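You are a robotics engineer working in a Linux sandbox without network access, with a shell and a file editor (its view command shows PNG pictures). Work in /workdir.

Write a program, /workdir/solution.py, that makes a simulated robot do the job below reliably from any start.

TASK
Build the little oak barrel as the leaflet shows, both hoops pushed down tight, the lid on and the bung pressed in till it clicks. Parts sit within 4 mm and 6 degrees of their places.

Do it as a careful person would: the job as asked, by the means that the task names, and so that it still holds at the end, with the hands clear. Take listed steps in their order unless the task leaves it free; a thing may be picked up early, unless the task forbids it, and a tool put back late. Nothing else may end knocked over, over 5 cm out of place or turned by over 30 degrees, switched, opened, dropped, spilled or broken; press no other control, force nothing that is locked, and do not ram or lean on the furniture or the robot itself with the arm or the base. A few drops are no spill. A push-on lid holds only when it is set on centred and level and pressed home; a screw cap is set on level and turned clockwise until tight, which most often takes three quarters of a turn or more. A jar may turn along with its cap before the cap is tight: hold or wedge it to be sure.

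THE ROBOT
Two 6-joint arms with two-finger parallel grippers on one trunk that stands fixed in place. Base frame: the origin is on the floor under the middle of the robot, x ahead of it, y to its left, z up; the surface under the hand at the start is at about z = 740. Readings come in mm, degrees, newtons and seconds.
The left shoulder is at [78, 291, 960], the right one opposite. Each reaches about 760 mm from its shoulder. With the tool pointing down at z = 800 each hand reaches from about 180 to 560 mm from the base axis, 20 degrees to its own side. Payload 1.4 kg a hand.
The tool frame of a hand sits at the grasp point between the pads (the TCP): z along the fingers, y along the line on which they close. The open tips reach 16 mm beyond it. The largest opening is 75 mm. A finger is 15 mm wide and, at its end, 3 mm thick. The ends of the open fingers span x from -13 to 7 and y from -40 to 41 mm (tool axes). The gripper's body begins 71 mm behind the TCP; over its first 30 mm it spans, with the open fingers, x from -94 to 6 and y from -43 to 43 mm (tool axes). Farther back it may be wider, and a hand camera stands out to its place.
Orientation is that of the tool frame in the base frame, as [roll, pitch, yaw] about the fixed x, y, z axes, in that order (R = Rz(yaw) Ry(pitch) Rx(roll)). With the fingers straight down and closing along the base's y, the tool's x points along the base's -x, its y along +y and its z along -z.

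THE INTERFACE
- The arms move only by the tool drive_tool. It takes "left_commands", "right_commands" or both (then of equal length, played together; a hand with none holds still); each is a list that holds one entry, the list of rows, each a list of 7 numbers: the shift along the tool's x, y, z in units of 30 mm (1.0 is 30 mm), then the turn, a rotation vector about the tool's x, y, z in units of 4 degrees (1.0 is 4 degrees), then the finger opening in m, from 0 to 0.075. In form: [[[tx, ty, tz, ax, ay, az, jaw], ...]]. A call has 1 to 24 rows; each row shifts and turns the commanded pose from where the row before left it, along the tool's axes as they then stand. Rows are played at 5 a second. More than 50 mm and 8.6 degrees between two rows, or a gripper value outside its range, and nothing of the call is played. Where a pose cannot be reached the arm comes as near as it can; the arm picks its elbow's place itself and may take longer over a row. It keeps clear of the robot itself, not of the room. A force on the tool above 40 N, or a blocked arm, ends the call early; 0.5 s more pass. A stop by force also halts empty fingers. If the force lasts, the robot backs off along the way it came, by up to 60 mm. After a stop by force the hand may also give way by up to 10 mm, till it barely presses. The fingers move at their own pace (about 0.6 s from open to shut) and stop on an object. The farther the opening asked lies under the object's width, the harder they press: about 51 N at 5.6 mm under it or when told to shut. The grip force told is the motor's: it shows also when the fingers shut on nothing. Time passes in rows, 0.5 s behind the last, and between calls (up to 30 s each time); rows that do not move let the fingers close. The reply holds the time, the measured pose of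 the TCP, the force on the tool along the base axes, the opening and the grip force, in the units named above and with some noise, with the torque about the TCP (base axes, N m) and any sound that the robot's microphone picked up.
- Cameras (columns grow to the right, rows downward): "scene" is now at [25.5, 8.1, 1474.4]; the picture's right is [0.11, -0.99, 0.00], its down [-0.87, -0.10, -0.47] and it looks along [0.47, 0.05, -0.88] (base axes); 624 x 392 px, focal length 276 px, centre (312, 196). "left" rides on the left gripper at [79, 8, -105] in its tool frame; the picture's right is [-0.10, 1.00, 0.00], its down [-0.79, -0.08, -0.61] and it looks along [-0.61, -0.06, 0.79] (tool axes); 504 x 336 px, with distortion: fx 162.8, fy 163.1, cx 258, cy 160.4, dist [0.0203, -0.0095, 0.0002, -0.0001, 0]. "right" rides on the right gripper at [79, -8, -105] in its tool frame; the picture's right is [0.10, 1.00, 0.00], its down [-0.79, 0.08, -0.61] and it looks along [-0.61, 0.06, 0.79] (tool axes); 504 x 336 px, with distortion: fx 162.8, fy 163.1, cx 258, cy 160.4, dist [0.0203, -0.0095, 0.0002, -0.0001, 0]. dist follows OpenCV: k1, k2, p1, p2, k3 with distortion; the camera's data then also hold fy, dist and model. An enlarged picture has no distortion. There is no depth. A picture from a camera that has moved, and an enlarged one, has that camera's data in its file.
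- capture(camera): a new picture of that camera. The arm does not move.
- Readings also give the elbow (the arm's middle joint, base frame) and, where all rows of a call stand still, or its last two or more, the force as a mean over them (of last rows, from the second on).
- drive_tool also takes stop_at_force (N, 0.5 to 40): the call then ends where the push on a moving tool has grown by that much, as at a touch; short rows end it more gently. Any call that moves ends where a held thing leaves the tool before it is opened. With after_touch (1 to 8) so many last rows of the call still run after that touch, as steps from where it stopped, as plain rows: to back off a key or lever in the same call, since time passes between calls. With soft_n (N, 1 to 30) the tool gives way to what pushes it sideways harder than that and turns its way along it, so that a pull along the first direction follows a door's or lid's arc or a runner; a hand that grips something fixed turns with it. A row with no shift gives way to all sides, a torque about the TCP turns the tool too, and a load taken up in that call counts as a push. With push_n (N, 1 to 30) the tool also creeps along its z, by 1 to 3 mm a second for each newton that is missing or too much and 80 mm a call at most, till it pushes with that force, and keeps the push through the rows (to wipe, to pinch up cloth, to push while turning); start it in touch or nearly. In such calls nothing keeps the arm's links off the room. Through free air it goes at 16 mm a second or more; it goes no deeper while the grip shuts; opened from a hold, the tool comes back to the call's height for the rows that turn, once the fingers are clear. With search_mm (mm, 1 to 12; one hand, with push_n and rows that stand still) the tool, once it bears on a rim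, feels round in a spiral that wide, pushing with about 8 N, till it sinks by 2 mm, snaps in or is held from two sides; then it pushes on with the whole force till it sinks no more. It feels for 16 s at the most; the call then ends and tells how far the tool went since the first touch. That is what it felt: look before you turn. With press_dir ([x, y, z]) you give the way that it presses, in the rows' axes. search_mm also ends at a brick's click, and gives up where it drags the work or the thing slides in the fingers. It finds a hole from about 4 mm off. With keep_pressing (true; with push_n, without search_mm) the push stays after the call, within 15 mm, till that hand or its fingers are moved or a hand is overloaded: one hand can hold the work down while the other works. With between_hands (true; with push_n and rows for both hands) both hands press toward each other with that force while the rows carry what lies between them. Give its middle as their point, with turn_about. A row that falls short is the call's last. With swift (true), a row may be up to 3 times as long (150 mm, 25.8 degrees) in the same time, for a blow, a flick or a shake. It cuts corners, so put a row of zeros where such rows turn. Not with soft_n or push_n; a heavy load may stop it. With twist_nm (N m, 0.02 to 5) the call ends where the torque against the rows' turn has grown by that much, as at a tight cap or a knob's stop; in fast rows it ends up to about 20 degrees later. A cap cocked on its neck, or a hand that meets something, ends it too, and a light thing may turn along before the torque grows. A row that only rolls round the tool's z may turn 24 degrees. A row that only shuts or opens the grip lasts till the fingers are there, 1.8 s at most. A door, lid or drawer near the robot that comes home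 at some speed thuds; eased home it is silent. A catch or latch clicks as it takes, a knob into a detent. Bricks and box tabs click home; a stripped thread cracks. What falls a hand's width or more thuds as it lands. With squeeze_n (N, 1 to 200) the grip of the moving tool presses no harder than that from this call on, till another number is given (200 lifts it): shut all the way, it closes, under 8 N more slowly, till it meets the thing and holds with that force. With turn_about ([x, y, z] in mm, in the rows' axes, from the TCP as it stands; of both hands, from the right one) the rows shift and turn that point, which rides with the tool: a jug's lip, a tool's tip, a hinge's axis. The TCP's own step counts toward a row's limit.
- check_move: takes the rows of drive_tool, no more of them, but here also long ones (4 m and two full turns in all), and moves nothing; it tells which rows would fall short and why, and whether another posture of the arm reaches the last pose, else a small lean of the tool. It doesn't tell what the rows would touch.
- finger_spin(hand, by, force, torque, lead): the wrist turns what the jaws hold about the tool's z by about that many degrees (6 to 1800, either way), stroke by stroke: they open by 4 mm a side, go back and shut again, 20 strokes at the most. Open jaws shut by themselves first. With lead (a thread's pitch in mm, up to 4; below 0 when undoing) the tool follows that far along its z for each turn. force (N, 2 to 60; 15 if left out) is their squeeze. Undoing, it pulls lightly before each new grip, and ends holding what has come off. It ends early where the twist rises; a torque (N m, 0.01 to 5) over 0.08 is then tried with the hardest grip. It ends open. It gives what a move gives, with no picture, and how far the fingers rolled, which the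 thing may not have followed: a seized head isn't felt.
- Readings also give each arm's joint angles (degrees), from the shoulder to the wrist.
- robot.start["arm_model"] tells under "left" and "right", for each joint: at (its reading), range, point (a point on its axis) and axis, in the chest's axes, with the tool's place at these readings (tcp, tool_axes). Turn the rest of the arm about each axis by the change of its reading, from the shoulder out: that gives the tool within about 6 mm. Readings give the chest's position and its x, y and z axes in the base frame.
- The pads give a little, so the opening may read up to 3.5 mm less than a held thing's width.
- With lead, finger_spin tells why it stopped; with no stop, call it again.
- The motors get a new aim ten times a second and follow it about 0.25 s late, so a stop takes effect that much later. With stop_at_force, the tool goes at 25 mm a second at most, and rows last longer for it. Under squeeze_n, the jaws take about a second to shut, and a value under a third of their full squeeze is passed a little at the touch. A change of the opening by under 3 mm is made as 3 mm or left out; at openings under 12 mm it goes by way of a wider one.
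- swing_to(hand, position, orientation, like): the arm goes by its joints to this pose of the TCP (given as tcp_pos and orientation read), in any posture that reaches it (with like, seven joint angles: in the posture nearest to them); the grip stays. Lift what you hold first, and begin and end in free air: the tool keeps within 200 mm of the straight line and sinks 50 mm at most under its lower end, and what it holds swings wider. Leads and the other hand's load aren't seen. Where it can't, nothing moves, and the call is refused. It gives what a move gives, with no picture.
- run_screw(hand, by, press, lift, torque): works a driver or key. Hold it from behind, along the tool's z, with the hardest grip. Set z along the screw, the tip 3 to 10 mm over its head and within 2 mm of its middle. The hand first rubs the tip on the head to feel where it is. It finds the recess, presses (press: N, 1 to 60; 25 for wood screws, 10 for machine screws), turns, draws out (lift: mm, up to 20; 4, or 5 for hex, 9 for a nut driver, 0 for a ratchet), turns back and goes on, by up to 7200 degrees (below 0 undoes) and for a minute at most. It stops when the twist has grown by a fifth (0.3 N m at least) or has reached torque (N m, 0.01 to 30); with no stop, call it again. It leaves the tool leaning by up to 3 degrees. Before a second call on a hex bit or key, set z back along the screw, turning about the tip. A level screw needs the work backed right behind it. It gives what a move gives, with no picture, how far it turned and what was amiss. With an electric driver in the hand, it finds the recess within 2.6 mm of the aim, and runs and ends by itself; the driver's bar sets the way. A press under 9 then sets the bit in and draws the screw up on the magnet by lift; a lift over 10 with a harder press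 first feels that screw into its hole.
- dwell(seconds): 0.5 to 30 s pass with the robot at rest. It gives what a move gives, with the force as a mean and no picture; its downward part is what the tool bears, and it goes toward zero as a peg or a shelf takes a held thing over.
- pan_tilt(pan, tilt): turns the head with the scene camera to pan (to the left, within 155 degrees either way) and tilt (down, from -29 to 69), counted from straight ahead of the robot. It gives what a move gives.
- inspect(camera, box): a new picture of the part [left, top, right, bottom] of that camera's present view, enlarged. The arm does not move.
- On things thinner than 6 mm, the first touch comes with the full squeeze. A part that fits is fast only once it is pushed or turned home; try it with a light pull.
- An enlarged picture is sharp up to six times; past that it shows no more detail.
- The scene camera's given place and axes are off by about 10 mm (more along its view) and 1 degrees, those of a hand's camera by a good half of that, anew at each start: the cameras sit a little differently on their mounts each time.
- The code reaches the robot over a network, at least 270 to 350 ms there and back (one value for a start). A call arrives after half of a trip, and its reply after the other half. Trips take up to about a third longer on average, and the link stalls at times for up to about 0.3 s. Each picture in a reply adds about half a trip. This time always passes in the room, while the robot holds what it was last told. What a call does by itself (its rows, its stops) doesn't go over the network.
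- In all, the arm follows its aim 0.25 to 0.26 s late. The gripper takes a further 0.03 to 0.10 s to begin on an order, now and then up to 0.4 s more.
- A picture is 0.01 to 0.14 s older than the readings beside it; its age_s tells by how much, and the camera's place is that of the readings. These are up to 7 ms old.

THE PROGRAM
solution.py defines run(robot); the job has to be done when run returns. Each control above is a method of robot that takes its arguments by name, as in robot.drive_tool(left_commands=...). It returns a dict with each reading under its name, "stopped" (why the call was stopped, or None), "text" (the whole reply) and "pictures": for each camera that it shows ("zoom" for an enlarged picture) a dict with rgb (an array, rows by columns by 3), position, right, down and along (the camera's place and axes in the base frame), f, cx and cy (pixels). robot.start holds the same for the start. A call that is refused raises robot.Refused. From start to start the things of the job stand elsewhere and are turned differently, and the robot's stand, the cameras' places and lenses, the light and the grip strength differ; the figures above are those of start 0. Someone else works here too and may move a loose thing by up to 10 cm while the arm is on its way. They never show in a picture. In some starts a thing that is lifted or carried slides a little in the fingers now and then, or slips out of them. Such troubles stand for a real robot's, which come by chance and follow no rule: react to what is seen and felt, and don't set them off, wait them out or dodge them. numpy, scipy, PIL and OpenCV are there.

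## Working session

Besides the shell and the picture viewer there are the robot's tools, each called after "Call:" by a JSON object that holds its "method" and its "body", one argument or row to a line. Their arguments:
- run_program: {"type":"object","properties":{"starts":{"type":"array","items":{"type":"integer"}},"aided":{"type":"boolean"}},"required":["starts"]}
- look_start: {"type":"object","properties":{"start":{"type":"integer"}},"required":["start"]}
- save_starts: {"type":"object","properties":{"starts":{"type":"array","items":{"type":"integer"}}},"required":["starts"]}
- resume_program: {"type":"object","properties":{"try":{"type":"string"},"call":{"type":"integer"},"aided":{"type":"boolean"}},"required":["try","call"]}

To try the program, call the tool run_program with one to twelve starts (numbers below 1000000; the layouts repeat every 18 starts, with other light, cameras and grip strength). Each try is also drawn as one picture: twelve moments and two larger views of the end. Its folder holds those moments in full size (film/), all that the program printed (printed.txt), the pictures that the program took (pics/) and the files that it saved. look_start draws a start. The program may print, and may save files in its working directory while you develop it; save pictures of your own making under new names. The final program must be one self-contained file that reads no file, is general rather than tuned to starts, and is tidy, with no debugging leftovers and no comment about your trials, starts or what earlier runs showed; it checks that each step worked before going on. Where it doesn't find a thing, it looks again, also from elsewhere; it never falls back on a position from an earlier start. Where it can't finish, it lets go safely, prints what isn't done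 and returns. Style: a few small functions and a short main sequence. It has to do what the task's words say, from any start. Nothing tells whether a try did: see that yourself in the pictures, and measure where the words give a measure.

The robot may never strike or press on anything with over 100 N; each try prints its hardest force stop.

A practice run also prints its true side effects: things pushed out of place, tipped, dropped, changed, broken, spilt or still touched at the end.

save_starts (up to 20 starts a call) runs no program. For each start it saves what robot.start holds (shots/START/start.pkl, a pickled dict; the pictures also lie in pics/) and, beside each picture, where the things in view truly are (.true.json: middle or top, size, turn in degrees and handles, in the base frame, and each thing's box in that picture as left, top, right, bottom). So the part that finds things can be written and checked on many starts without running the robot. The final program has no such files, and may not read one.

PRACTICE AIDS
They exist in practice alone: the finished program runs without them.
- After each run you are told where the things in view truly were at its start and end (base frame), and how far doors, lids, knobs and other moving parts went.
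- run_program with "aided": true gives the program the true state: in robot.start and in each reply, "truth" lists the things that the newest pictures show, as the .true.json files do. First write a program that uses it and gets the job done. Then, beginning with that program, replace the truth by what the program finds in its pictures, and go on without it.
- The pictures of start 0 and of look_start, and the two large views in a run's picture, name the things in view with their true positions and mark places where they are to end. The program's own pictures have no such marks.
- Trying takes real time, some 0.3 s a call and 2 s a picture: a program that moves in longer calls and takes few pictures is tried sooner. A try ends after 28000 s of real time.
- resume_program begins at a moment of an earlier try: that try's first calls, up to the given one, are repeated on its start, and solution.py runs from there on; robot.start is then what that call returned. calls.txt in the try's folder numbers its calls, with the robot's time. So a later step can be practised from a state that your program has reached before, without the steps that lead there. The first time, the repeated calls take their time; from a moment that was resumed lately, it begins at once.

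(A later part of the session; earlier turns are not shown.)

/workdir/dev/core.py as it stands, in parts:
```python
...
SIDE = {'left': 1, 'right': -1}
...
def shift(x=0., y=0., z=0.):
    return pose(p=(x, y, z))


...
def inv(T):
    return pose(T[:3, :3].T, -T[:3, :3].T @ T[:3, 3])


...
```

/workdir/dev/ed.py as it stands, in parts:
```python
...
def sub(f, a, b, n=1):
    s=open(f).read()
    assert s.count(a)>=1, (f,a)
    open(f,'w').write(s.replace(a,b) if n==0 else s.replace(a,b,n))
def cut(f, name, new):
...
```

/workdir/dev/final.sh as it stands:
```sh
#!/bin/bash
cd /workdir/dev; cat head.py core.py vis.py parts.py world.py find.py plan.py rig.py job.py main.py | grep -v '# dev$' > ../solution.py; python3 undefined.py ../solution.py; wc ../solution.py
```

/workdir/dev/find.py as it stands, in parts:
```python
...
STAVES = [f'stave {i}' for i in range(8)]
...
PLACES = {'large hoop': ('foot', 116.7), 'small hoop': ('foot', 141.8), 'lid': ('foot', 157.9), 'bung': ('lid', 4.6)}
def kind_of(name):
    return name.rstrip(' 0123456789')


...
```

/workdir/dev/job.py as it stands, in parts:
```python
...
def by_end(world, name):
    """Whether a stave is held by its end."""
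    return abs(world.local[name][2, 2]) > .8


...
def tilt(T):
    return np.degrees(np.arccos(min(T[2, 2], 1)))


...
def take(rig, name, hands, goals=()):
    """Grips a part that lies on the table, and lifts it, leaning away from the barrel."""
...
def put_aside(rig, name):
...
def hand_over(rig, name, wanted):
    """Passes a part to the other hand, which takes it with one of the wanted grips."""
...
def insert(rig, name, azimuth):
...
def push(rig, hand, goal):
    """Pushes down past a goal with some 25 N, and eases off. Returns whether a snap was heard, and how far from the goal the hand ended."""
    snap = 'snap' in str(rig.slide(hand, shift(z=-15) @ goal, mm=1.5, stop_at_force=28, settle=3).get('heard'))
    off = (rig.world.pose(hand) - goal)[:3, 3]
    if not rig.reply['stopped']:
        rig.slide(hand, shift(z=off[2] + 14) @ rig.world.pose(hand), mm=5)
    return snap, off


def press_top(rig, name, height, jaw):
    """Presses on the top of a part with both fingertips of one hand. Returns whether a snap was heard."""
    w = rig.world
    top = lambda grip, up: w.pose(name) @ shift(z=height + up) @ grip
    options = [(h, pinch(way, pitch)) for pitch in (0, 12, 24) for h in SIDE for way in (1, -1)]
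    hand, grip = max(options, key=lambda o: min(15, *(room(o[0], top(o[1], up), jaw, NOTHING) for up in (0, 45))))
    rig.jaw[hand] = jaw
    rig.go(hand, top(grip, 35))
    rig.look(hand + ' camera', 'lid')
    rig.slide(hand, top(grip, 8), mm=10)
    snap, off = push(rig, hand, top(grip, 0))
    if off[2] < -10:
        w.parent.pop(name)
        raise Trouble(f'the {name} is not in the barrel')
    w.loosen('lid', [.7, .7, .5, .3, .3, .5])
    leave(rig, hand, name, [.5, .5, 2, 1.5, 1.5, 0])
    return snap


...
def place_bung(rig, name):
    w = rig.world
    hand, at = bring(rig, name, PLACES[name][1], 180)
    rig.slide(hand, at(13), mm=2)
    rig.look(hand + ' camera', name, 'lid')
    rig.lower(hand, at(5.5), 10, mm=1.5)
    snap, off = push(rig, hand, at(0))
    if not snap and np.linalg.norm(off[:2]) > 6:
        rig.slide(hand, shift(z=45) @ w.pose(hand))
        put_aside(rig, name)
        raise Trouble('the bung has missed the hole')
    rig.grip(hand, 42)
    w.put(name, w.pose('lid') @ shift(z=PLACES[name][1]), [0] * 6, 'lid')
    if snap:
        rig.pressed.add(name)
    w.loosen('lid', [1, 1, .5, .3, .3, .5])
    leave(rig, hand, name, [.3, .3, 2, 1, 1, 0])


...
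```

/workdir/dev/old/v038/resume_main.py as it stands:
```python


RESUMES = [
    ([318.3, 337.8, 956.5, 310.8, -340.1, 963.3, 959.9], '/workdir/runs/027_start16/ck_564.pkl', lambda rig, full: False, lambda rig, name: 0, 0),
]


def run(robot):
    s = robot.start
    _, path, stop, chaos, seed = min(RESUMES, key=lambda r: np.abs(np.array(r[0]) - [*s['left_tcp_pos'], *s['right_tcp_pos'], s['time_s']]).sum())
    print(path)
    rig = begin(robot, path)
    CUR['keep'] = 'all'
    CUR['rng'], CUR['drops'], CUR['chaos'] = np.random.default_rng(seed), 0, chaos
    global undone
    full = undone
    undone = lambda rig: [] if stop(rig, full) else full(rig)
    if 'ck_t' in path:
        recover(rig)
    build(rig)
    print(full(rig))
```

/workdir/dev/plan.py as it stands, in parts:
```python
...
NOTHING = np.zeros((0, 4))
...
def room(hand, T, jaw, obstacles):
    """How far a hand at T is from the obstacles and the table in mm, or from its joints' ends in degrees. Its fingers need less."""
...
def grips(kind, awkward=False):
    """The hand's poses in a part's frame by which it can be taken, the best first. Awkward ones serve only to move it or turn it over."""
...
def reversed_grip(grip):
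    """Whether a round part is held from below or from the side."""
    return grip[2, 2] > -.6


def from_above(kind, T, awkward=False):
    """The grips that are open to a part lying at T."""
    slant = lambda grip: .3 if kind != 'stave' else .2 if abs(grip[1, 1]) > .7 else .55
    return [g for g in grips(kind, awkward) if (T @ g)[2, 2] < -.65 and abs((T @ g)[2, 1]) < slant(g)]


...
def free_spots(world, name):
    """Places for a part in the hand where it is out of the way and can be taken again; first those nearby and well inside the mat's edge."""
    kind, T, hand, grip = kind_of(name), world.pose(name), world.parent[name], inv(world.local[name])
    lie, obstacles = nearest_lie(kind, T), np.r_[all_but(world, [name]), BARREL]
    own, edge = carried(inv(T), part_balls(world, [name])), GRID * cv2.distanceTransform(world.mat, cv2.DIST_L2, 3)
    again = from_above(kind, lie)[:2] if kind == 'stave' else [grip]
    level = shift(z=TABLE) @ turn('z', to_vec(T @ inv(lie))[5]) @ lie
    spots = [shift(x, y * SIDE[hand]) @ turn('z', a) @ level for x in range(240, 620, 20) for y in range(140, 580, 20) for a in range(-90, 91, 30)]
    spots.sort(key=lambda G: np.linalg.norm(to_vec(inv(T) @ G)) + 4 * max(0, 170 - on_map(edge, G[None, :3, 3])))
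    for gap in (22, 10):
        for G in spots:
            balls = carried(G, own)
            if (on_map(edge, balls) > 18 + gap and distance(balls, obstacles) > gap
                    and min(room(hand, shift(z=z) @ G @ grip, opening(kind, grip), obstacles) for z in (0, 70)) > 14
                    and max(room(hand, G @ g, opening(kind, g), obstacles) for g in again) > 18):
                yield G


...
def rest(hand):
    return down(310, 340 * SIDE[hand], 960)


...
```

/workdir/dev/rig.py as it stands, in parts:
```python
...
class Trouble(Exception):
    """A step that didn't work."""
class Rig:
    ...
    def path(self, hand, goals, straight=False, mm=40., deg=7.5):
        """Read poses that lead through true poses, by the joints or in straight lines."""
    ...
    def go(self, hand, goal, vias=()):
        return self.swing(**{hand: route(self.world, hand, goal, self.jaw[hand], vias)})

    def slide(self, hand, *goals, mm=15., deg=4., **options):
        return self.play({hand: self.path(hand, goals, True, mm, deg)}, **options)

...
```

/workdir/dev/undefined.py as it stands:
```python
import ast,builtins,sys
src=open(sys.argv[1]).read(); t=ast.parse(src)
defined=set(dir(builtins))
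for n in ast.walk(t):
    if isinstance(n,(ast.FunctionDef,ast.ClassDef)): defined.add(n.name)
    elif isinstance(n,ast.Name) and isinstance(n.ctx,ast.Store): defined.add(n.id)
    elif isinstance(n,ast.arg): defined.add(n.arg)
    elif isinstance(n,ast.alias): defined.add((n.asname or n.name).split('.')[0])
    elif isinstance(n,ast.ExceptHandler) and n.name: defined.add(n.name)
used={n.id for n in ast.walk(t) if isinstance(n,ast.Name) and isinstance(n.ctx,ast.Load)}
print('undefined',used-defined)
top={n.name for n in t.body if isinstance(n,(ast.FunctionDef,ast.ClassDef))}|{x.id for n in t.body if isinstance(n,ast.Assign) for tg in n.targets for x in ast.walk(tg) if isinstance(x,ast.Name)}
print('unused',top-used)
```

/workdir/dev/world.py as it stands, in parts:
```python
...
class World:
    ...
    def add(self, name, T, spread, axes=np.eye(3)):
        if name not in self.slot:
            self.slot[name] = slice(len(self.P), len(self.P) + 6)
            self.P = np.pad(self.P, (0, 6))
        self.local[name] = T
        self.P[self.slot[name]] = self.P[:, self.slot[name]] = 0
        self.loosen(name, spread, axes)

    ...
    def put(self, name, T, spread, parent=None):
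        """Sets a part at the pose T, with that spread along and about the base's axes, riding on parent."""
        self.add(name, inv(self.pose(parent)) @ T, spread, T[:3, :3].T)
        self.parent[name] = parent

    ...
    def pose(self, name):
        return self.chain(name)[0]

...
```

```bash
cd /workdir/dev; mkdir -p old/v059 && cp head.py core.py vis.py parts.py world.py find.py plan.py rig.py job.py main.py old/v059/; cat > /tmp/e.py <<'E'
import sys; sys.path.insert(0,'/workdir/dev')
from ed import *
cut('job.py','fetch','''
def serves(world, name, goals):
    """Whether a part is held so that it can be fitted. A bung pushed by a steeply leaning hand would tilt."""
    hand, grip = world.parent[name], inv(world.local[name])
    if name in STAVES:
        return abs(grip[2, 3]) < 20 or by_end(world, name)
    return grip[2, 2] < (-.85 if name == 'bung' else -.6) and max(room(hand, G @ grip, 30, NOTHING) for G in goals) > 3


def fetch(rig, name, hands=SIDE, goals=()):
    """Gets a part into a hand, so that it can be brought to one of the goals. One that lies badly is moved or turned over first."""
    w = rig.world
    if name not in w.parent:
        raise Trouble(f'the {kind_of(name)} is missing')
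    for _ in range(3):
        if w.parent[name] is None:
            take(rig, name, hands, goals)
        if serves(w, name, goals):
            return
        if name not in STAVES and reversed_grip(inv(w.local[name])):
            hand_over(rig, name, grips(kind_of(name)))
            rig.go(w.parent[name], rest(w.parent[name]))
        put_aside(rig, name)
        hands = SIDE
    raise Trouble(f'no good grip on the {kind_of(name)}')
''')
sub('plan.py',"from_above(kind, lie)[:2] if kind == 'stave' else [grip]","from_above(kind, lie)[:2] if kind in ('stave', 'bung') else [grip]")
sub('job.py','''    snap, off = push(rig, hand, at(0))
    if not snap and np.linalg.norm(off[:2]) > 6:
        rig.slide(hand, shift(z=45) @ w.pose(hand))
        put_aside(rig, name)
        raise Trouble('the bung has missed the hole')
    rig.grip(hand, 42)
    w.put(name, w.pose('lid') @ shift(z=PLACES[name][1]), [0] * 6, 'lid')
    if snap:
        rig.pressed.add(name)
''','''    if push(rig, hand, at(0))[0]:
        rig.pressed.add(name)
    else:
        rig.slide(hand, at(6), mm=3)
    rig.grip(hand, 42)
    w.put(name, w.pose('lid') @ shift(z=PLACES[name][1]), [0] * 6, 'lid')
''')
sub('job.py','''Returns whether a snap was heard, and how far from the goal the hand ended."""''','''Returns whether a snap was heard, and how far above the goal the hand ended."""''')
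sub('job.py','''    off = (rig.world.pose(hand) - goal)[:3, 3]
    if not rig.reply['stopped']:
        rig.slide(hand, shift(z=off[2] + 14) @ rig.world.pose(hand), mm=5)
    return snap, off
''','''    above = (rig.world.pose(hand) - goal)[2, 3]
    if not rig.reply['stopped']:
        rig.slide(hand, shift(z=above + 14) @ rig.world.pose(hand), mm=5)
    return snap, above
''')
sub('job.py','''    snap, off = push(rig, hand, top(grip, 0))
    if off[2] < -10:''','''    snap, above = push(rig, hand, top(grip, 0))
    if above < -10:''')
E
python3 /tmp/e.py; sed -n 1,184p dbg.py | sed -n 20,130p; ls ../runs/058_start1011/ck*
```

```text
                        self.n += 1
                        self.last = self._r.drive_tool(**{key: [[[0] * 7] * 4]})
                        self.last['stopped'] = 'CHAOS the held thing left the tool'
                        log(f'   !! [{self.n}] CHAOS drop of {rig.world.on(h)[0]} row {i}/{len(rows)} at', self.last[h + '_tcp_pos'])
                        CUR['drops'] = CUR.get('drops', 0) + 1
                        return True

    def __getattr__(self, k):
        f = getattr(self._r, k)
        def g(*a, **kw):
            self.n += 1
            if k == 'drive_tool' and CUR.get('chaos') and self.chaos(f, kw):
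                return self.last
            self.last = f(*a, **kw)
            r = self.last
            extra = [l for l in r.get('text', '').split('\n') if l and not l.startswith(('left_', 'right_', 'time_s', 'chest', 'head pan', 'left joints allow', 'right joints allow', 'stops so far'))] if k in ('drive_tool', 'dwell') else []
            if k == 'check_move' and 'every row' not in r['text']:
                log(f'   ?? [{self.n}] {len(list(kw.values())[0][0])} rows', r['text'][:230])
            if extra or r.get('stopped'):
                log(f'   !! [{self.n}]', ' / '.join(extra or [r.get('stopped')]).split('; the commanded')[0].replace('the force on the tool changed by as much as was asked', 'touch')[:200])
            return self.last
        return g


def overlay(w, view, camera, names):
    E, owner, _ = w.measure(view, camera, names)
    im = view.rgb.copy()
    if len(E):
        for (u, v), k in zip(E[:, 4:6], match(view, E, 3)):
            cv2.circle(im, (int(u + .5), int(v + .5)), 0, (0, 255, 255) if abs(k) < 1.2 else (255, 0, 0), -1)
    return im


_see = World.see
CUR = {}


def see(self, view, camera, sought, *a, **kw):
    n = CUR['rig'].robot.n
    if CUR.get('keep') == 'all':
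        pickle.dump((self.__dict__, dict(cast=CUR['rig'].lens[camera.split()[0]]['cast'], rgb=view.rgb, f=view.f, cx=view.centre[0] + .5, cy=view.centre[1] + .5), camera, list(sought)), open(f'see{n:03d}.pkl', 'wb'))
    C0 = inv(self.pose(camera))
    before = {k: C0 @ self.pose(k) for k in sought}
    shares = _see(self, view, camera, sought, *a, **kw)
    C1 = inv(self.pose(camera))
    out = []
    for k, v in shares.items():
        if v is not None:
            d = to_vec(inv(before[k]) @ C1 @ self.pose(k))
            out.append(f"{k.replace('stave ', 's').replace(' hoop', '')} {v*100:.0f}" + (f'/{np.linalg.norm(d[:3]):.0f}' if np.linalg.norm(d[:3]) > 3 else ''))
    log(f'  [{n}] {camera}:', ', '.join(out))
    cv2.imwrite(f'o{n:03d}.jpg', overlay(self, view, camera, list(sought))[..., ::-1], [cv2.IMWRITE_JPEG_QUALITY, 92])
    return shares


World.see = see


def log(*a):
    with open('log.txt', 'a') as f:
        print(*a, file=f)


def dump(rig, tag):
    d = {k: v for k, v in rig.__dict__.items() if k not in ('robot', 'world')}
    pickle.dump((rig.robot.n, d, rig.world.__dict__), open(f'ck_{tag}.pkl', 'wb'))


def begin(robot, path=None):
    if path is None:
        rig = Rig(Counted(robot))
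    else:
        n, d, wd = pickle.load(open(path, 'rb'))
        rig = Rig.__new__(Rig)
        rig.__dict__.update(d)
        for l in rig.lens.values():
            l.setdefault('cast', colour_cast(l['rgb']))
        rig.world = World()
        rig.world.__dict__.update(wd)
        rig.robot = Counted(robot, n)
    CUR['rig'] = rig
    return rig



def _wrap(name, after=None):
    f = globals()[name]
    def g(*a, **kw):
        args = [x[:3, 3].round() if isinstance(x, np.ndarray) else round(x, 1) if isinstance(x, float) else x for x in a if not isinstance(x, (Rig, World, list, View, dict, tuple))]
        if after is None:
            log(f'> {name}', *args)
        out = f(*a, **kw)
        if after:
            log(f'< {name}', *args, after(out, *a))
        return out
    globals()[name] = g


def _pose(w, n):
    return (w.parent[n], w.pose(n)[:3, 3], 'x', w.pose(n)[:3, 0], 'z', w.pose(n)[:3, 2]) if n in w.parent else None


_wrap('next_grip', lambda out, rig, n, h, g: f'{out[0]} {out[1][:3, 3]} z {out[1][:3, 2]} tried {len(rig.world.tried)}')
for _n in 'take put_aside put_down hand_over insert place_hoop press_hoop place_lid press_lid place_bung press_bung survey let_go'.split():
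    _wrap(_n)
FITTING = {k: tuple(globals()[f.__name__] for f in v) for k, v in FITTING.items()}
_wrap('find', lambda out, w, v, c, n: f'{w.score:.2f} ' + ' '.join(map(str, _pose(w, n) or ['NOT FOUND'])))
_wrap('press_rim', lambda out, rig, n, y: f'{out} {to_vec(rig.world.local[n])}')
_wrap('follow_barrel', lambda out, w, v: f'{out:.2f} {to_vec(w.pose("foot"))}')
_wrap('insert', lambda out, rig, n, a: f'{to_vec(inv(seat(a)) @ rig.world.local[n])}')
_wrap('leave', lambda out, rig, h, n, s: f'{to_vec(rig.world.local[n])}')
../runs/058_start1011/ck_638.pkl
../runs/058_start1011/ck_672.pkl
../runs/058_start1011/ck_711.pkl
../runs/058_start1011/ck_731.pkl
../runs/058_start1011/ck_751.pkl
../runs/058_start1011/ck_771.pkl
../runs/058_start1011/ck_791.pkl
../runs/058_start1011/ck_t660.pkl
../runs/058_start1011/ck_t688.pkl
../runs/058_start1011/ck_t715.pkl
../runs/058_start1011/ck_t735.pkl
../runs/058_start1011/ck_t755.pkl
../runs/058_start1011/ck_t775.pkl
../runs/058_start1011/ck_t795.pkl
```

```bash
cd /workdir/dev; ./res.py "058_start1011;672;globals().__setitem__('serves', lambda *a: True)" "052_start1011;t628"; tail -22 ../solution.py | head -8
```

```text
undefined set()
unused {'run', 'calibrate'}
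built


RESUMES = [
    ([301.2, 338.7, 955.8, 312.3, -337.8, 959.4, 1181.8], '/workdir/runs/058_start1011/ck_672.pkl', lambda rig, full: globals().__setitem__('serves', lambda *a: True), lambda rig, name: 0, 0),
    ([304.7, 339.0, 958.2, 245.5, -150.6, 845.1, 1091.5], '/workdir/runs/052_start1011/ck_t628.pkl', lambda rig, full: False, lambda rig, name: 0, 0),
]
```

Call:
{"method": "resume_program", "body": {
  "try": "058_start1011",
  "call": 672
}}

```text
start 1011: the program ran to its end; ended at 1230 s after 27 calls; force stops 0; side effects: none; picture: runs/060_start1011/film.png
truly, at the start (base frame, mm): barrel foot middle [320.0, 93.0, 752.0], turned 86.0 degrees; oak stave middle [315.0, -59.0, 751.0], turned -148.0 degrees; oak stave middle [273.0, -153.0, 751.0], turned -151.0 degrees; oak stave middle [279.0, -235.0, 751.0], turned -170.0 degrees; oak stave middle [400.0, -355.0, 751.0], turned 152.0 degrees; oak stave middle [248.0, 211.0, 751.0], turned -144.0 degrees; oak stave middle [259.0, 297.0, 751.0], turned -141.0 degrees; oak stave middle [272.0, 377.0, 751.0], turned 122.0 degrees; oak stave middle [310.0, 480.0, 751.0], turned 147.0 degrees; large hoop middle [494.0, 151.0, 748.0], turned -172.0 degrees; small hoop middle [480.0, 362.0, 748.0], turned 10.0 degrees; barrel lid middle [516.0, -87.0, 755.0], turned 89.0 degrees; cork bung middle [426.0, -123.0, 755.0], turned 174.0 degrees; barrel leaflet middle [696.0, 105.0, 873.0], turned -94.0 degrees
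truly, at the end (base frame, mm): barrel foot middle [324.0, 2.0, 752.0], turned 68.0 degrees; oak stave middle [345.0, -47.0, 824.0], turned -67.0 degrees; oak stave middle [373.0, -19.0, 824.0], turned -22.0 degrees; oak stave middle [305.0, -48.0, 824.0], turned -112.0 degrees; oak stave middle [276.0, -19.0, 824.0], turned -157.0 degrees; oak stave middle [373.0, 22.0, 824.0], turned 23.0 degrees; oak stave middle [345.0, 50.0, 824.0], turned 68.0 degrees; oak stave middle [304.0, 50.0, 824.0], turned 113.0 degrees; oak stave middle [276.0, 21.0, 824.0], turned 158.0 degrees; large hoop middle [325.0, 0.0, 866.0], turned -141.0 degrees; small hoop middle [325.0, 0.0, 890.0], turned -99.0 degrees; barrel lid middle [327.0, 0.0, 912.0], turned 113.0 degrees; cork bung middle [327.0, -1.0, 918.0], turned -44.0 degrees; folded teal t-shirt middle [353.0, -681.0, 771.0], turned -89.0 degrees; folded teal t-shirt middle [344.0, -678.0, 750.0], turned -91.0 degrees
/workdir/runs/058_start1011/ck_672.pkl
[]
```

Call:
{"method": "resume_program", "body": {
  "try": "052_start1011",
  "call": 628
}}

```text
start 1011: the program ran to its end; ended at 1233 s after 78 calls; force stops 0; side effects: none; picture: runs/061_start1011/film.png
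truly, at the start (base frame, mm): barrel foot middle [320.0, 93.0, 752.0], turned 86.0 degrees; oak stave middle [315.0, -59.0, 751.0], turned -148.0 degrees; oak stave middle [273.0, -153.0, 751.0], turned -151.0 degrees; oak stave middle [279.0, -235.0, 751.0], turned -170.0 degrees; oak stave middle [400.0, -355.0, 751.0], turned 152.0 degrees; oak stave middle [248.0, 211.0, 751.0], turned -144.0 degrees; oak stave middle [259.0, 297.0, 751.0], turned -141.0 degrees; oak stave middle [272.0, 377.0, 751.0], turned 122.0 degrees; oak stave middle [310.0, 480.0, 751.0], turned 147.0 degrees; large hoop middle [494.0, 151.0, 748.0], turned -172.0 degrees; small hoop middle [480.0, 362.0, 748.0], turned 10.0 degrees; barrel lid middle [516.0, -87.0, 755.0], turned 89.0 degrees; cork bung middle [426.0, -123.0, 755.0], turned 174.0 degrees; barrel leaflet middle [696.0, 105.0, 873.0], turned -94.0 degrees
truly, at the end (base frame, mm): barrel foot middle [324.0, 2.0, 752.0], turned 68.0 degrees; oak stave middle [345.0, -46.0, 824.0], turned -67.0 degrees; oak stave middle [373.0, -17.0, 824.0], turned -22.0 degrees; oak stave middle [305.0, -46.0, 824.0], turned -112.0 degrees; oak stave middle [276.0, -18.0, 824.0], turned -157.0 degrees; oak stave middle [372.0, 23.0, 824.0], turned 23.0 degrees; oak stave middle [344.0, 51.0, 824.0], turned 68.0 degrees; oak stave middle [303.0, 51.0, 824.0], turned 113.0 degrees; oak stave middle [275.0, 22.0, 824.0], turned 158.0 degrees; large hoop middle [324.0, 2.0, 866.0], turned -140.0 degrees; small hoop middle [324.0, 2.0, 890.0], turned -99.0 degrees; barrel lid middle [325.0, 3.0, 912.0], turned 113.0 degrees; cork bung middle [325.0, 3.0, 917.0], turned 82.0 degrees; folded teal t-shirt middle [353.0, -681.0, 771.0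], turned -89.0 degrees; folded teal t-shirt middle [344.0, -678.0, 750.0], turned -91.0 degrees
/workdir/runs/052_start1011/ck_t628.pkl
[]
```

```bash
cd /workdir/runs; grep -v "camera:\|scene:" 060_start1011/log.txt | cut -c1-200 | head -40; echo; grep -n "left the tool\|TROUBLE" 052_start1006/log.txt | cut -c1-200
```

```text
== bung [672] t=1181.8
> place_bung bung
    [682] left [327.4   6.9 945.4] short [ 0.4 -1.   3.6] F [-0.1, 1.8, 6.0] gap 28.5
   !! [683] heard: snap
    [683] left [334.3  -5.  936.6] short [  7.9 -13.   13.8] F [-2.7, 4.7, 14.7] gap 28.5
    [685] left [327.6   5.2 934.8] short  F [-0.1, 0.7, 0.8] gap 41.7
< leave left bung [-0.   0.   4.6  0.   0.   0. ]
> survey
< follow_barrel 0.61 [330.2  -2.  740.1   0.2   0.4  22.5]

35:TROUBLE [29] CHAOS the held thing left the tool 
112:TROUBLE [132] the stave is not where it was 
128:   !! [152] stopped in row 10 (left hand): the held thing left the tool
129:TROUBLE [152] stopped in row 10 (left hand): the held thing left the tool; the commanded pose is now the measured one 
171:   !! [206] stopped in row 4 (right hand): the held thing left the tool
172:TROUBLE [206] stopped in row 4 (right hand): the held thing left the tool; the commanded pose is now the measured one 
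188:   !! [226] stopped in row 4 (right hand): the held thing left the tool
189:TROUBLE [226] stopped in row 4 (right hand): the held thing left the tool; the commanded pose is now the measured one 
205:   !! [246] stopped in row 4 (right hand): the held thing left the tool
206:TROUBLE [246] stopped in row 4 (right hand): the held thing left the tool; the commanded pose is now the measured one 
263:TROUBLE [321] CHAOS the held thing left the tool 
307:TROUBLE [378] CHAOS the held thing left the tool 
404:TROUBLE [503] CHAOS the held thing left the tool 
475:TROUBLE [586] CHAOS the held thing left the tool 
544:TROUBLE [666] the small hoop is not tight 
600:TROUBLE [734] CHAOS the held thing left the tool 
```

```bash
cd /workdir/runs; sed -n 155,235p 052_start1006/log.txt | cut -c1-200; sed -n 505,575p 052_start1006/log.txt | cut -c1-200
```

```text
  [188] right camera: foot 82, lid 90, large 90, s1 34, s3 91, s6 86, s0 66, s5 81/3
    slid [-0.1 -0.1 -0.5  1.5 -2.  -0.2]
  [190] right camera: foot 89, lid 91, large 88/4, s1 20, s3 74, s6 86, s0 81, s5 75
  [192] right camera: foot 79, lid 92, large 92, s1 11, s6 86, s0 87, s5 79
    [193] right [345.8  50.1 897.1] short [0.2 0.5 0.9] F [0.0, -0.8, 0.8] gap 14.2
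    [194] right [344.6  49.  890.1] short [-0.5  0.3  1.4] F [0.6, 0.0, 2.3] gap 14.2
    [195] right [344.9  48.9 889.4] short  F [0.2, 0.7, 0.4] gap 28.2
  [197] right camera: foot 88, lid 98, large 92, s1 26, s0 84, s5 87, right 100
< insert stave 5 45 [ 0.7 -0.4 -0.  -0.1  0.1 -0. ]
== staves [198] t=350.4
> take stave 0
< next_grip stave 0 right [ 8.8  2.8 69. ] z [-1.  -0.2 -0. ] tried 1
  [201] right camera: lid 93/4, s0 99/3, right 92
  [203] right camera: lid 99, s0 98, right 90
    [204] right [ 412.6 -151.6  763. ] short [0.9 0.1 2.7] F [-1.1, -1.2, 6.6] gap 66.1
    [205] right [ 412.8 -151.4  761.7] short  F [2.0, 1.9, 4.6] gap 41.3
   !! [206] stopped in row 4 (right hand): the held thing left the tool
TROUBLE [206] stopped in row 4 (right hand): the held thing left the tool; the commanded pose is now the measured one 
    [207] right [ 410.7 -152.4  802.6] short  F [2.1, 0.1, 0.1] gap 0.0
    [208] right [ 410.6 -152.5  802.8] short  F [0.0, 0.2, -1.1] gap 16.0
> survey
< follow_barrel 0.88 [329.3  -0.3 738.5   0.2  -0.2  23. ]
  [217] scene: lid 94, s2 86, s6 80, bung 90
  [217] scene: small 92, s4 100, s7 100
  [217] scene: foot 71, large 89, s1 99, s3 95, s5 86
< find scene stave 0 0.99 None [ 481.8 -160.8  751.2] x [-0.  0.  1.] z [-1.   0.1 -0. ]
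== staves [218] t=383.0
> take stave 0
< next_grip stave 0 right [ 8.8  2.8 69. ] z [-1.  -0.2 -0. ] tried 1
  [221] right camera: lid 96, s0 99, right 94
  [223] right camera: lid 95, s0 97, right 92
    [224] right [ 413.4 -154.3  763.1] short [0.8 0.3 2.8] F [-1.9, -1.1, 6.5] gap 66.7
    [225] right [ 413.1 -154.6  762. ] short  F [-0.7, -0.6, 4.2] gap 41.0
   !! [226] stopped in row 4 (right hand): the held thing left the tool
TROUBLE [226] stopped in row 4 (right hand): the held thing left the tool; the commanded pose is now the measured one 
    [227] right [ 412.4 -154.4  811.5] short  F [1.4, 1.0, -0.2] gap 0.0
    [228] right [ 412.1 -154.6  811.7] short  F [-0.1, 0.6, -0.6] gap 16.0
> survey
< follow_barrel 0.89 [329.3  -0.1 738.4   0.3  -0.2  22.9]
  [237] scene: lid 73, s2 85, s6 80, bung 87
  [237] scene: small 91, s4 100, s7 100
  [237] scene: foot 74, large 88, s1 99, s3 95, s5 88
< find scene stave 0 0.99 None [ 482.3 -165.6  751.2] x [-0.  0.  1.] z [-1.   0.1 -0. ]
== staves [238] t=416.3
> take stave 0
< next_grip stave 0 right [ 8.8  2.8 69. ] z [-1.  -0.2 -0. ] tried 1
  [241] right camera: lid 96/3, s0 98, right 94
  [243] right camera: lid 97, s0 96, right 89
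    [244] right [ 413.7 -159.   762.3] short [ 0.8 -0.9  2. ] F [3.8, 1.1, 8.0] gap 65.9
    [245] right [ 413.7 -157.9  760.9] short  F [2.3, 2.8, 4.6] gap 41.3
   !! [246] stopped in row 4 (right hand): the held thing left the tool
TROUBLE [246] stopped in row 4 (right hand): the held thing left the tool; the commanded pose is now the measured one 
    [247] right [ 411.8 -158.6  800.5] short  F [-0.1, -0.3, -0.8] gap 0.0
    [248] right [ 411.7 -158.5  800.4] short  F [-0.3, 0.6, -0.3] gap 16.0
> survey
< follow_barrel 0.89 [329.   -0.2 738.4   0.3  -0.3  22.8]
  [257] scene: lid 55, s2 86, s6 81, bung 88
  [257] scene: small 92, s4 100, s7 100
  [257] scene: foot 75, large 92, s1 99, s3 96, s5 85
< find scene stave 0 0.99 None [ 482.  -166.2  751.2] x [-0.  0.  1.] z [-1.  -0.1  0. ]
== staves [258] t=448.4
> take stave 0
< next_grip stave 0 right [ 10.1   0.  -46.7] z [-1.  -0.  -0.3] tried 1
  [261] right camera: lid 37, s0 100
  [263] right camera: lid 54, s0 100, right 100
    [264] right [ 529.9 -161.1  762.9] short [1.5 1.7 0.9] F [0.5, -0.8, 1.2] gap 66.2
    [265] right [ 529.7 -162.2  762.5] short  F [0.1, 0.2, 1.8] gap 44.5
  [267] right camera: lid 88, s0 79
> put_aside stave 0
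> put_down stave 0 [ 420. -140.  751.]
  [270] right camera: foot 0, lid 95, s0 98
    [272] right [ 469.6 -137.7  761.7] short [ 1.2 -1.2  0.8] F [-2.1, -1.4, 3.2] gap 44.5
    [273] right [ 470.  -137.6  762.2] short  F [-0.4, 0.5, 0.3] gap 66.4
  [275] right camera: lid 96, s0 100
> take stave 0
< next_grip stave 0 right [9. 0. 1.] z [-1. -0. -0.] tried 1
  [279] right camera: foot 36, lid 93, s1 58, s0 100, right 98
  [281] right camera: foot 50, lid 96, s0 99, right 95
    [282] right [ 419.6 -139.7  761.4] short [-0.6  0.3  1.3] F [-0.5, -0.2, 0.7] gap 66.4
    [283] right [ 419.6 -139.8  760.9] short  F [-2.3, -1.1, -0.3] gap 47.5
  [285] right camera: foot 41, lid 95, s1 72, s0 93
   !! [625] stopped in row 16 (right hand): touch
    [625] left [347.9  70.7 908.4] short [0.6 4.1 7.6] F [2.0, 1.2, 4.2] gap 30.1
    [625] right [306.4 -67.8 920.1] short [ 0.1  1.3 19.8] F [-1.1, -1.3, 3.7] gap 30.4
  [627] left camera: foot 45, lid 87, s1 65, s2 100, s3 96, s7 76, bung 33, s5 91, s0 83, s4 73, s6 95, large 78, small 88, left 87, right 86
  [628] right camera: foot 16, s1 86, s2 83, s3 100, s7 89, s5 95, s0 67, s4 95, s6 94, large 67, small 50, right 98
< press_rim small hoop -16.7 False [  0.6  -0.  143.9  -5.6   3.7   0. ]
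  [631] left camera: foot 47, lid 93, s1 78, s2 96, s3 92, s7 31, s5 96, s0 83, s4 80, s6 95, large 66, small 92, left 97, right 63
  [632] right camera: foot 3, s2 70, s3 95, s7 48, s5 100, s4 90, s6 89, large 72, small 40, left 36, right 96
   !! [634] stopped in row 16 (right hand): touch
    [634] left [339.7  73.3 909.1] short [-0.1  3.9  8.4] F [0.8, 2.5, 5.7] gap 30.1
    [634] right [314.1 -68.9 919. ] short [-0.2  1.1 18.5] F [-1.1, -2.6, 4.1] gap 30.6
  [636] left camera: foot 44, lid 88, s1 81, s2 92, s3 86, s7 50, s5 93, s0 78, s4 76, s6 95, large 68, small 85, left 98, right 87
  [637] right camera: foot 22, s1 79, s2 95, s3 95, s7 47, s5 100, s0 40, s4 95, s6 88, large 73, small 53, right 96
< press_rim small hoop -10.2 False [  0.8   0.1 143.8  -5.3   3.4   0. ]
  [640] left camera: foot 55, lid 96, s1 88, s2 87, s3 67, s7 28, s5 98, s0 78, s4 75, s6 95, large 69, small 76, left 95, right 68
  [641] right camera: foot 8, s2 87, s3 100, s7 48, s5 95, s0 57, s4 95, s6 87, large 67, small 58, left 37, right 95
   !! [643] stopped in row 16 (right hand): touch
    [643] left [338.1  74.5 909.5] short [-0.4  4.2  8.7] F [1.0, 0.8, 4.3] gap 30.1
    [643] right [315.3 -68.3 917.9] short [-0.1  1.2 17.5] F [-0.8, -2.4, 3.8] gap 30.4
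  [645] left camera: foot 44, lid 89, s1 72, s2 96, s3 76, s7 61, s5 92, s0 44, s4 82, s6 89, large 79, small 88, left 96, right 87
  [646] right camera: foot 7, s1 65, s2 81, s3 100, s7 57, s5 100, s0 68, s4 95, s6 87, large 71, small 60, right 96
< press_rim small hoop -9.3 False [  0.9   0.3 144.2  -4.8   2.3   0.1]
  [649] left camera: foot 52, lid 92, s1 100, s2 76, s7 25, s5 94, s0 56, s4 78, s6 84, large 74, small 81, left 95, right 53
  [650] right camera: foot 0, s2 81, s3 95, s7 52, s5 100, s0 80, s4 100, s6 83, large 70, small 67, left 33, right 97
   !! [652] stopped in row 17 (right hand): touch
    [652] left [324.5  76.  909.7] short [-3.4  4.4  9. ] F [1.8, 1.7, 4.9] gap 30.1
    [652] right [324.4 -69.9 916.6] short [-0.6  0.3 15.9] F [3.0, -1.8, 7.2] gap 30.4
  [654] left camera: foot 47, lid 92, s1 95, s2 83, s3 83, s7 59, s5 84, s0 33, s4 90, s6 74, large 82, small 77, left 89, right 88
  [655] right camera: foot 2, s1 67, s2 79, s3 95, s7 60, s5 100, s0 94, s4 95, s6 85, large 68, small 71, right 96
< press_rim small hoop -1.1 False [  1.    0.5 144.5  -4.4   1.    0.1]
  [658] left camera: foot 24, lid 79, s1 95, s2 46, s3 86, s7 73, s5 92, s0 72, s4 96, s6 75, large 81, small 71, left 97, right 60
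  [659] right camera: foot 0, s2 64, s3 94, s7 68, s5 100, s0 95, s4 94, s6 75, large 54, small 78, left 41, right 98
   !! [661] stopped in row 18 (right hand): touch
    [661] left [310.7  74.  910.2] short [-1.6  3.6  9.4] F [0.8, 3.0, 6.6] gap 30.1
    [661] right [339.7 -69.4 916.3] short [-0.7 -0.9 15.6] F [3.5, -0.6, 7.5] gap 30.4
  [663] left camera: foot 24, lid 94, s1 100, s2 62, s3 90, s7 74, s5 84, s0 83, s4 96, s6 90, large 74, small 60, left 96, right 82
  [664] right camera: foot 0, s1 19, s2 71, s3 95, s7 61, s5 100, s0 81, s4 95, s6 71, large 68, small 76, right 94
< press_rim small hoop 11.5 False [  1.    0.5 144.5  -4.1   0.    0.1]
  [666] scene: foot 32, lid 0, s1 100, s2 43, s3 100, s7 66, s5 93, s0 91, s4 80, s6 44, large 86, small 59
TROUBLE [666] the small hoop is not tight 
> survey
< follow_barrel 0.77 [325.4  -0.4 739.1  -0.   -0.1  22.1]
  [675] scene: lid 56, bung 92
  [675] scene: 
  [675] scene: foot 63
== small hoop [676] t=1152.2
> press_hoop small hoop
  [679] left camera: foot 8, lid 95, s1 95, s2 69, s3 89, s7 81, s0 95, s4 76, s6 92, large 88, small 73, left 100, right 77
  [680] right camera: foot 0, s2 48, s3 83, s7 61, s5 100, s0 51, s4 95, s6 67, large 54, small 73, left 36, right 98
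    [682] left [294.2  67.2 908.5] short [-2.5  2.6  8. ] F [0.2, 7.2, 20.5] gap 29.8
    [682] right [353.2 -65.9 912.7] short [-1.5 -1.3 12. ] F [4.0, -3.9, 23.5] gap 30.2
  [684] left camera: foot 17, lid 100, s1 100, s2 67, s3 100, s7 86, s5 83, s0 79, s4 85, s6 90, large 93, small 69, left 94, right 82/3
  [685] right camera: foot 0, s2 74, s3 95, s7 68, s5 100, s0 89, s4 94, s6 86, large 52, small 69, right 98
< press_rim small hoop 24.2 True [  0.9   0.4 144.4  -3.7  -0.7   0.2]
  [688] left camera: foot 48, lid 100/4, s1 94, s2 62, s3 95, s7 80, s5 83, s0 89, s4 96, s6 80, large 87, small 72, left 96
  [689] right camera: foot 42, s1 58, s2 48, s7 85, s5 95, s0 45, s4 100, s6 51, large 81, small 78, left 40, right 95
   !! [691] stopped in row 14 (left hand): touch
    [691] left [283.6  61.5 910.2] short [-2.1  3.2  9.7] F [-0.4, 3.3, 6.4] gap 30.1
    [691] right [366.5 -58.5 918. ] short [ 1.3  0.5 17.4] F [-0.9, -1.4, 2.1] gap 30.4
  [693] left camera: foot 51, lid 100, s1 100, s2 56, s3 95, s7 66, s5 86, s0 84, s4 89, s6 92, large 94, small 72, left 93
  [694] right camera: foot 14, s1 42, s2 45, s3 95, s7 76, s5 100, s0 79, s4 94, s6 80, large 74, small 74, right 100
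< press_rim small hoop 34.1 False [  0.8   0.9 144.9  -3.2  -1.5   0.2]
  [697] left camera: foot 3, lid 99, s1 95, s2 67, s3 100, s7 75, s5 93, s0 89, s4 96, s6 88, large 90, small 75, left 98
  [698] right camera: foot 39, s2 38, s7 90, s5 100, s0 46, s4 100, s6 68, large 78, small 79, left 44, right 97
    [700] left [282.2  59.8 908.4] short [-2.7  2.3  7.8] F [-0.7, 6.8, 20.4] gap 29.8
    [700] right [365.2 -59.1 913.3] short [-1.  -0.5 12.6] F [4.3, -2.3, 24.6] gap 30.4
  [702] left camera: foot 47, lid 100, s1 100, s2 65, s3 100, s7 75, s5 87, s0 95, s4 91, s6 96, large 90, small 74, left 96
  [703] right camera: foot 10, s1 40, s2 45, s3 90, s7 80, s5 95, s0 86, s4 100, s6 86, large 69, small 70, right 98
< press_rim small hoop 35.0 True [  0.8   1.1 145.2  -2.9  -1.5   0.2]
  [706] left camera: foot 43, lid 100/3, s1 100, s2 59, s3 100, s7 83, s5 88, s0 95, s4 98, s6 89, large 87, small 76, left 100
  [707] right camera: foot 40, s2 41, s7 90, s5 95, s0 91, s4 100, s6 82, large 63, small 76, left 42, right 97
```

```bash
cd /workdir/runs; ls 052_start1006 | grep -v "pkl\|jpg"; sed -n 575,640p 052_start1006/log.txt | grep -v "camera:" | cut -c1-200; sed -n 476,505p 052_start1006/log.txt | cut -c1-200; echo; grep -A12 -H "next_grip stave.* \[.* -\?\(6[0-9]\|7[0-9]\|4[5-9]\|5[0-9]\)\.[0-9 ]\] z" 0[4-6]*/log.txt | grep "next_grip\|TROUBLE\|put_aside" | cut -c1-170
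```

```text
calls.txt
film
film.png
log.txt
pics
printed.txt
solution.py
    [709] left [281.5  59.6 907.8] short [-2.9  2.5  7.2] F [-0.8, 7.0, 23.5] gap 29.8
    [709] right [363.6 -59.6 913.6] short [-2.1 -0.6 12.9] F [5.4, -2.4, 23.4] gap 30.2
< press_rim small hoop 35.0 True [  0.7   1.1 145.1  -2.7  -2.2   0.2]
   !! [718] stopped in row 15 (left hand): touch
    [718] left [281.1  59.3 910.6] short [-3.1  2.4 10. ] F [0.4, 1.1, 3.4] gap 30.1
    [718] right [365.2 -60.7 916.5] short [-0.5 -1.4 15.8] F [-4.6, -3.2, 1.2] gap 30.4
< press_rim small hoop 35.0 True [  0.7   0.9 144.6  -2.9  -2.5   0.2]
  [723] scene: foot 37, lid 0, s1 100, s2 62, s3 100, s7 48, s5 86, s0 89, s4 77, s6 91, large 88, small 54
== lid [723] t=1229.7
> place_lid lid
> take lid
< next_grip lid right [-32.2   3.3  35.1] z [-0.  -0.3 -1. ] tried 1
    [729] right [ 444.9 -271.6  776. ] short [-0.6  0.   0.2] F [-1.5, 0.0, 1.7] gap 35.5
    [730] right [ 444.9 -271.7  776.1] short  F [0.6, 0.1, -0.1] gap 11.4
   !! [734] CHAOS drop of lid row 1/16 at [335.9, -328.6, 936.6]
TROUBLE [734] CHAOS the held thing left the tool 
    [735] right [ 340.4 -332.   938. ] short  F [0.4, 0.8, 0.8] gap 0.0
    [736] right [ 340.4 -332.1  938. ] short  F [0.6, -0.3, 0.1] gap 16.0
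> survey
< follow_barrel 0.78 [324.6  -2.  739.2   0.   -0.2  23.6]
  [745] scene: bung 90
  [745] scene: 
  [745] scene: foot 67
< find scene lid 0.90 None [ 428.8 -271.6  740. ] x [0.2 1.  0. ] z [-0. -0.  1.]
== lid [746] t=1265.7
> place_lid lid
> take lid
< next_grip lid right [-32.2   3.3  35.1] z [-0.  -0.3 -1. ] tried 1
    [752] right [ 420.7 -302.6  775.4] short [0.5 0.  0. ] F [0.3, -0.7, 0.8] gap 35.0
    [753] right [ 420.8 -302.7  775.2] short  F [-0.8, -0.8, 0.3] gap 11.4
  [758] scene: foot 56, s2 54, s7 58, s4 74, s6 80, large 83, small 82, lid 76
    [762] right [335.  -32.2 932.7] short [0.4 0.4 1.7] F [-0.5, -0.5, -1.2] gap 11.4
    [763] right [334.7 -32.1 932.2] short  F [0.9, 1.3, 1.8] gap 24.3
  [767] scene: foot 45, s2 66, s7 56, s4 72, s6 88, large 83, small 71, lid 73
< leave right lid [ -0.   -0.2 158.9  -0.1   0.1  90.2]
== lid [767] t=1298.2
> press_lid lid
    [771] right [322.7  -3.7 941.6] short [ 3.   0.3 12. ] F [-4.5, -3.3, 22.7] gap 62.2
  [776] scene: foot 29, s2 70, s7 48, s4 78, s6 56, large 25, small 25, lid 25
< leave right lid [ -0.3   0.2 158.2  -0.1   0.1  90.3]
== bung [776] t=1317.3
> place_bung bung
> take bung
< next_grip bung right [ 0.   3.3 34.1] z [-0.  -0.3 -1. ] tried 1
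    [782] right [ 300.1 -391.2  773.6] short [-0.8  1.2 -1. ] F [-0.5, -0.3, 0.2] gap 53.4
    [783] right [ 299.6 -391.2  773.4] short  F [-0.2, 0.5, 0.6] gap 29.0
    [587] left [482.9 464.  893.5] short  F [3.0, 1.2, -0.6] gap 0.0
    [588] left [483.8 464.2 895.2] short  F [-2.9, -1.2, 0.4] gap 16.0
> survey
< follow_barrel 0.80 [326.5  -0.6 739.3   0.1  -0.2  22.1]
  [597] scene: lid 56, bung 90
  [597] scene: 
  [597] scene: foot 63
< find scene small hoop 0.91 None [550.4 490.5 739.9] x [ 1. -0. -0.] z [0. 0. 1.]
== small hoop [598] t=1021.5
> place_hoop small hoop
> take small hoop
< next_grip small hoop left [-12.5  51.9  23.6] z [ 0.2  0.3 -0.9] tried 1
  [601] left camera: small 71, left 100
  [603] left camera: small 76, left 83
    [604] left [538.4 543.1 764. ] short [-0.3  0.4  0.4] F [5.0, 1.2, 4.5] gap 25.9
    [605] left [538.1 542.6 763.5] short  F [-2.5, -1.2, -0.1] gap 2.1
  [607] left camera: small 97
  [609] left camera: foot 31, lid 74, s1 100, s2 89, s3 84, s7 94, s5 60, s0 90, s4 66, s6 94, large 72, small 100
  [610] scene: foot 41, lid 21, s1 100, s2 80, s7 80, s5 95, s0 97, s4 68, s6 69, large 75, small 76
  [612] left camera: foot 7, lid 86, s1 100, s2 100, s3 75, s7 92, s5 86, s0 89, s4 85, s6 100, large 81, small 98
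    [614] left [378.9   5.6 922.9] short [-0.3  0.3 -0.7] F [0.9, -1.7, -1.7] gap 2.1
    [615] left [380.7   5.  923.6] short  F [1.5, -2.1, -0.6] gap 12.2
  [617] left camera: foot 92, lid 79, s1 89, s2 95, s3 67, s7 80, s0 95, s4 53, s6 100, large 65, small 73, left 94
  [619] scene: foot 36, lid 0, s1 95, s2 71, s3 100, s7 59, s5 90, s0 87, s4 83, s6 75, large 86, small 61
< leave left small hoop [  0.7   0.2 144.7  -5.8   4.8  -0. ]
== small hoop [619] t=1056.1
> press_hoop small hoop
  [622] left camera: foot 46, lid 96, s1 89, s2 77, s7 44, bung 52, s5 90, s0 100, s4 92, s6 100, large 67, small 85, left 95, right 71
  [623] right camera: foot 0, s1 92, s2 85, s3 94, s7 94, s5 100, s4 95, s6 85, large 73, small 41, left 38, right 98
   !! [625] stopped in row 16 (right hand): touch

042_start1042/log.txt:< next_grip stave 0 right [ -6.5   0.  -49. ] z [ 1. -0.  0.] tried 1
042_start1042/log.txt-> put_aside stave 0
052_start1002/log.txt:< next_grip stave 7 right [-6.3 -2.8 67. ] z [1.  0.2 0. ] tried 2
052_start1002/log.txt-TROUBLE [227] something is in the way of the right hand 
052_start1002/log.txt:< next_grip stave 7 right [ -6.3  -2.8 -51. ] z [1.  0.2 0. ] tried 3
052_start1002/log.txt-TROUBLE [244] something is in the way of the right hand 
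052_start1002/log.txt:< next_grip stave 7 right [ -6.9  -2.9 -66.6] z [ 1.   0.2 -0.3] tried 5
052_start1002/log.txt-TROUBLE [278] something is in the way of the right hand 
052_start1003/log.txt:< next_grip stave 5 right [ 8.8 -2.8 51. ] z [-1.   0.2 -0. ] tried 1
052_start1003/log.txt-TROUBLE [53] CHAOS the held thing left the tool 
052_start1006/log.txt:< next_grip stave 0 right [ 8.8  2.8 69. ] z [-1.  -0.2 -0. ] tried 1
052_start1006/log.txt-TROUBLE [206] stopped in row 4 (right hand): the held thing left the tool; the commanded pose is now the measured one 
052_start1006/log.txt:< next_grip stave 0 right [ 8.8  2.8 69. ] z [-1.  -0.2 -0. ] tried 1
052_start1006/log.txt-TROUBLE [226] stopped in row 4 (right hand): the held thing left the tool; the commanded pose is now the measured one 
052_start1006/log.txt:< next_grip stave 0 right [ 8.8  2.8 69. ] z [-1.  -0.2 -0. ] tried 1
052_start1006/log.txt-TROUBLE [246] stopped in row 4 (right hand): the held thing left the tool; the commanded pose is now the measured one 
052_start1006/log.txt:< next_grip stave 0 right [ 10.1   0.  -46.7] z [-1.  -0.  -0.3] tried 1
052_start1006/log.txt-> put_aside stave 0
052_start1009/log.txt:< next_grip stave 7 right [-6.5  0.  69. ] z [ 1. -0.  0.] tried 1
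052_start1009/log.txt-TROUBLE [206] the stave is not where it was 
052_start1009/log.txt:< next_grip stave 7 right [-6.3  2.8 69. ] z [ 1.  -0.2  0. ] tried 2
052_start1009/log.txt-TROUBLE [220] the stave is not where it was 
052_start1009/log.txt:< next_grip stave 7 right [-6.3 -2.8 67. ] z [1.  0.2 0. ] tried 3
052_start1009/log.txt-TROUBLE [234] the stave is not where it was 
052_start1009/log.txt:< next_grip stave 7 right [-7.6  0.  53.3] z [ 1.  -0.  -0.3] tried 4
052_start1009/log.txt-TROUBLE [248] the stave is not where it was 
052_start1009/log.txt:< next_grip stave 7 right [-7.6  0.  71.3] z [ 1.  -0.  -0.3] tried 5
052_start1009/log.txt-TROUBLE [262] the stave is not where it was 
052_start1009/log.txt:< next_grip stave 7 right [-6.3 -2.8 69. ] z [1.  0.2 0. ] tried 6
052_start1009/log.txt-TROUBLE [276] the stave is not where it was 
052_start1010/log.txt:< next_grip stave 3 right [ 8.8 -2.8 51. ] z [-1.   0.2 -0. ] tried 1
052_start1010/log.txt-TROUBLE [302] stopped in row 3 (right hand): the held thing left the tool; the commanded pose is now the measured one 
053_start1002/log.txt:< next_grip stave 7 right [ -3.9  -0.7 -66.6] z [ 1.   0.2 -0.3] tried 1
053_start1002/log.txt-> put_aside stave 7
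055_start1009/log.txt:< next_grip stave 7 right [-6.5  0.  69. ] z [ 1. -0.  0.] tried 1
055_start1009/log.txt-TROUBLE [206] the stave is not where it was 
055_start1009/log.txt:< next_grip stave 7 right [-6.5  0.  51. ] z [ 1. -0.  0.] tried 2
055_start1009/log.txt-> put_aside stave 7
```

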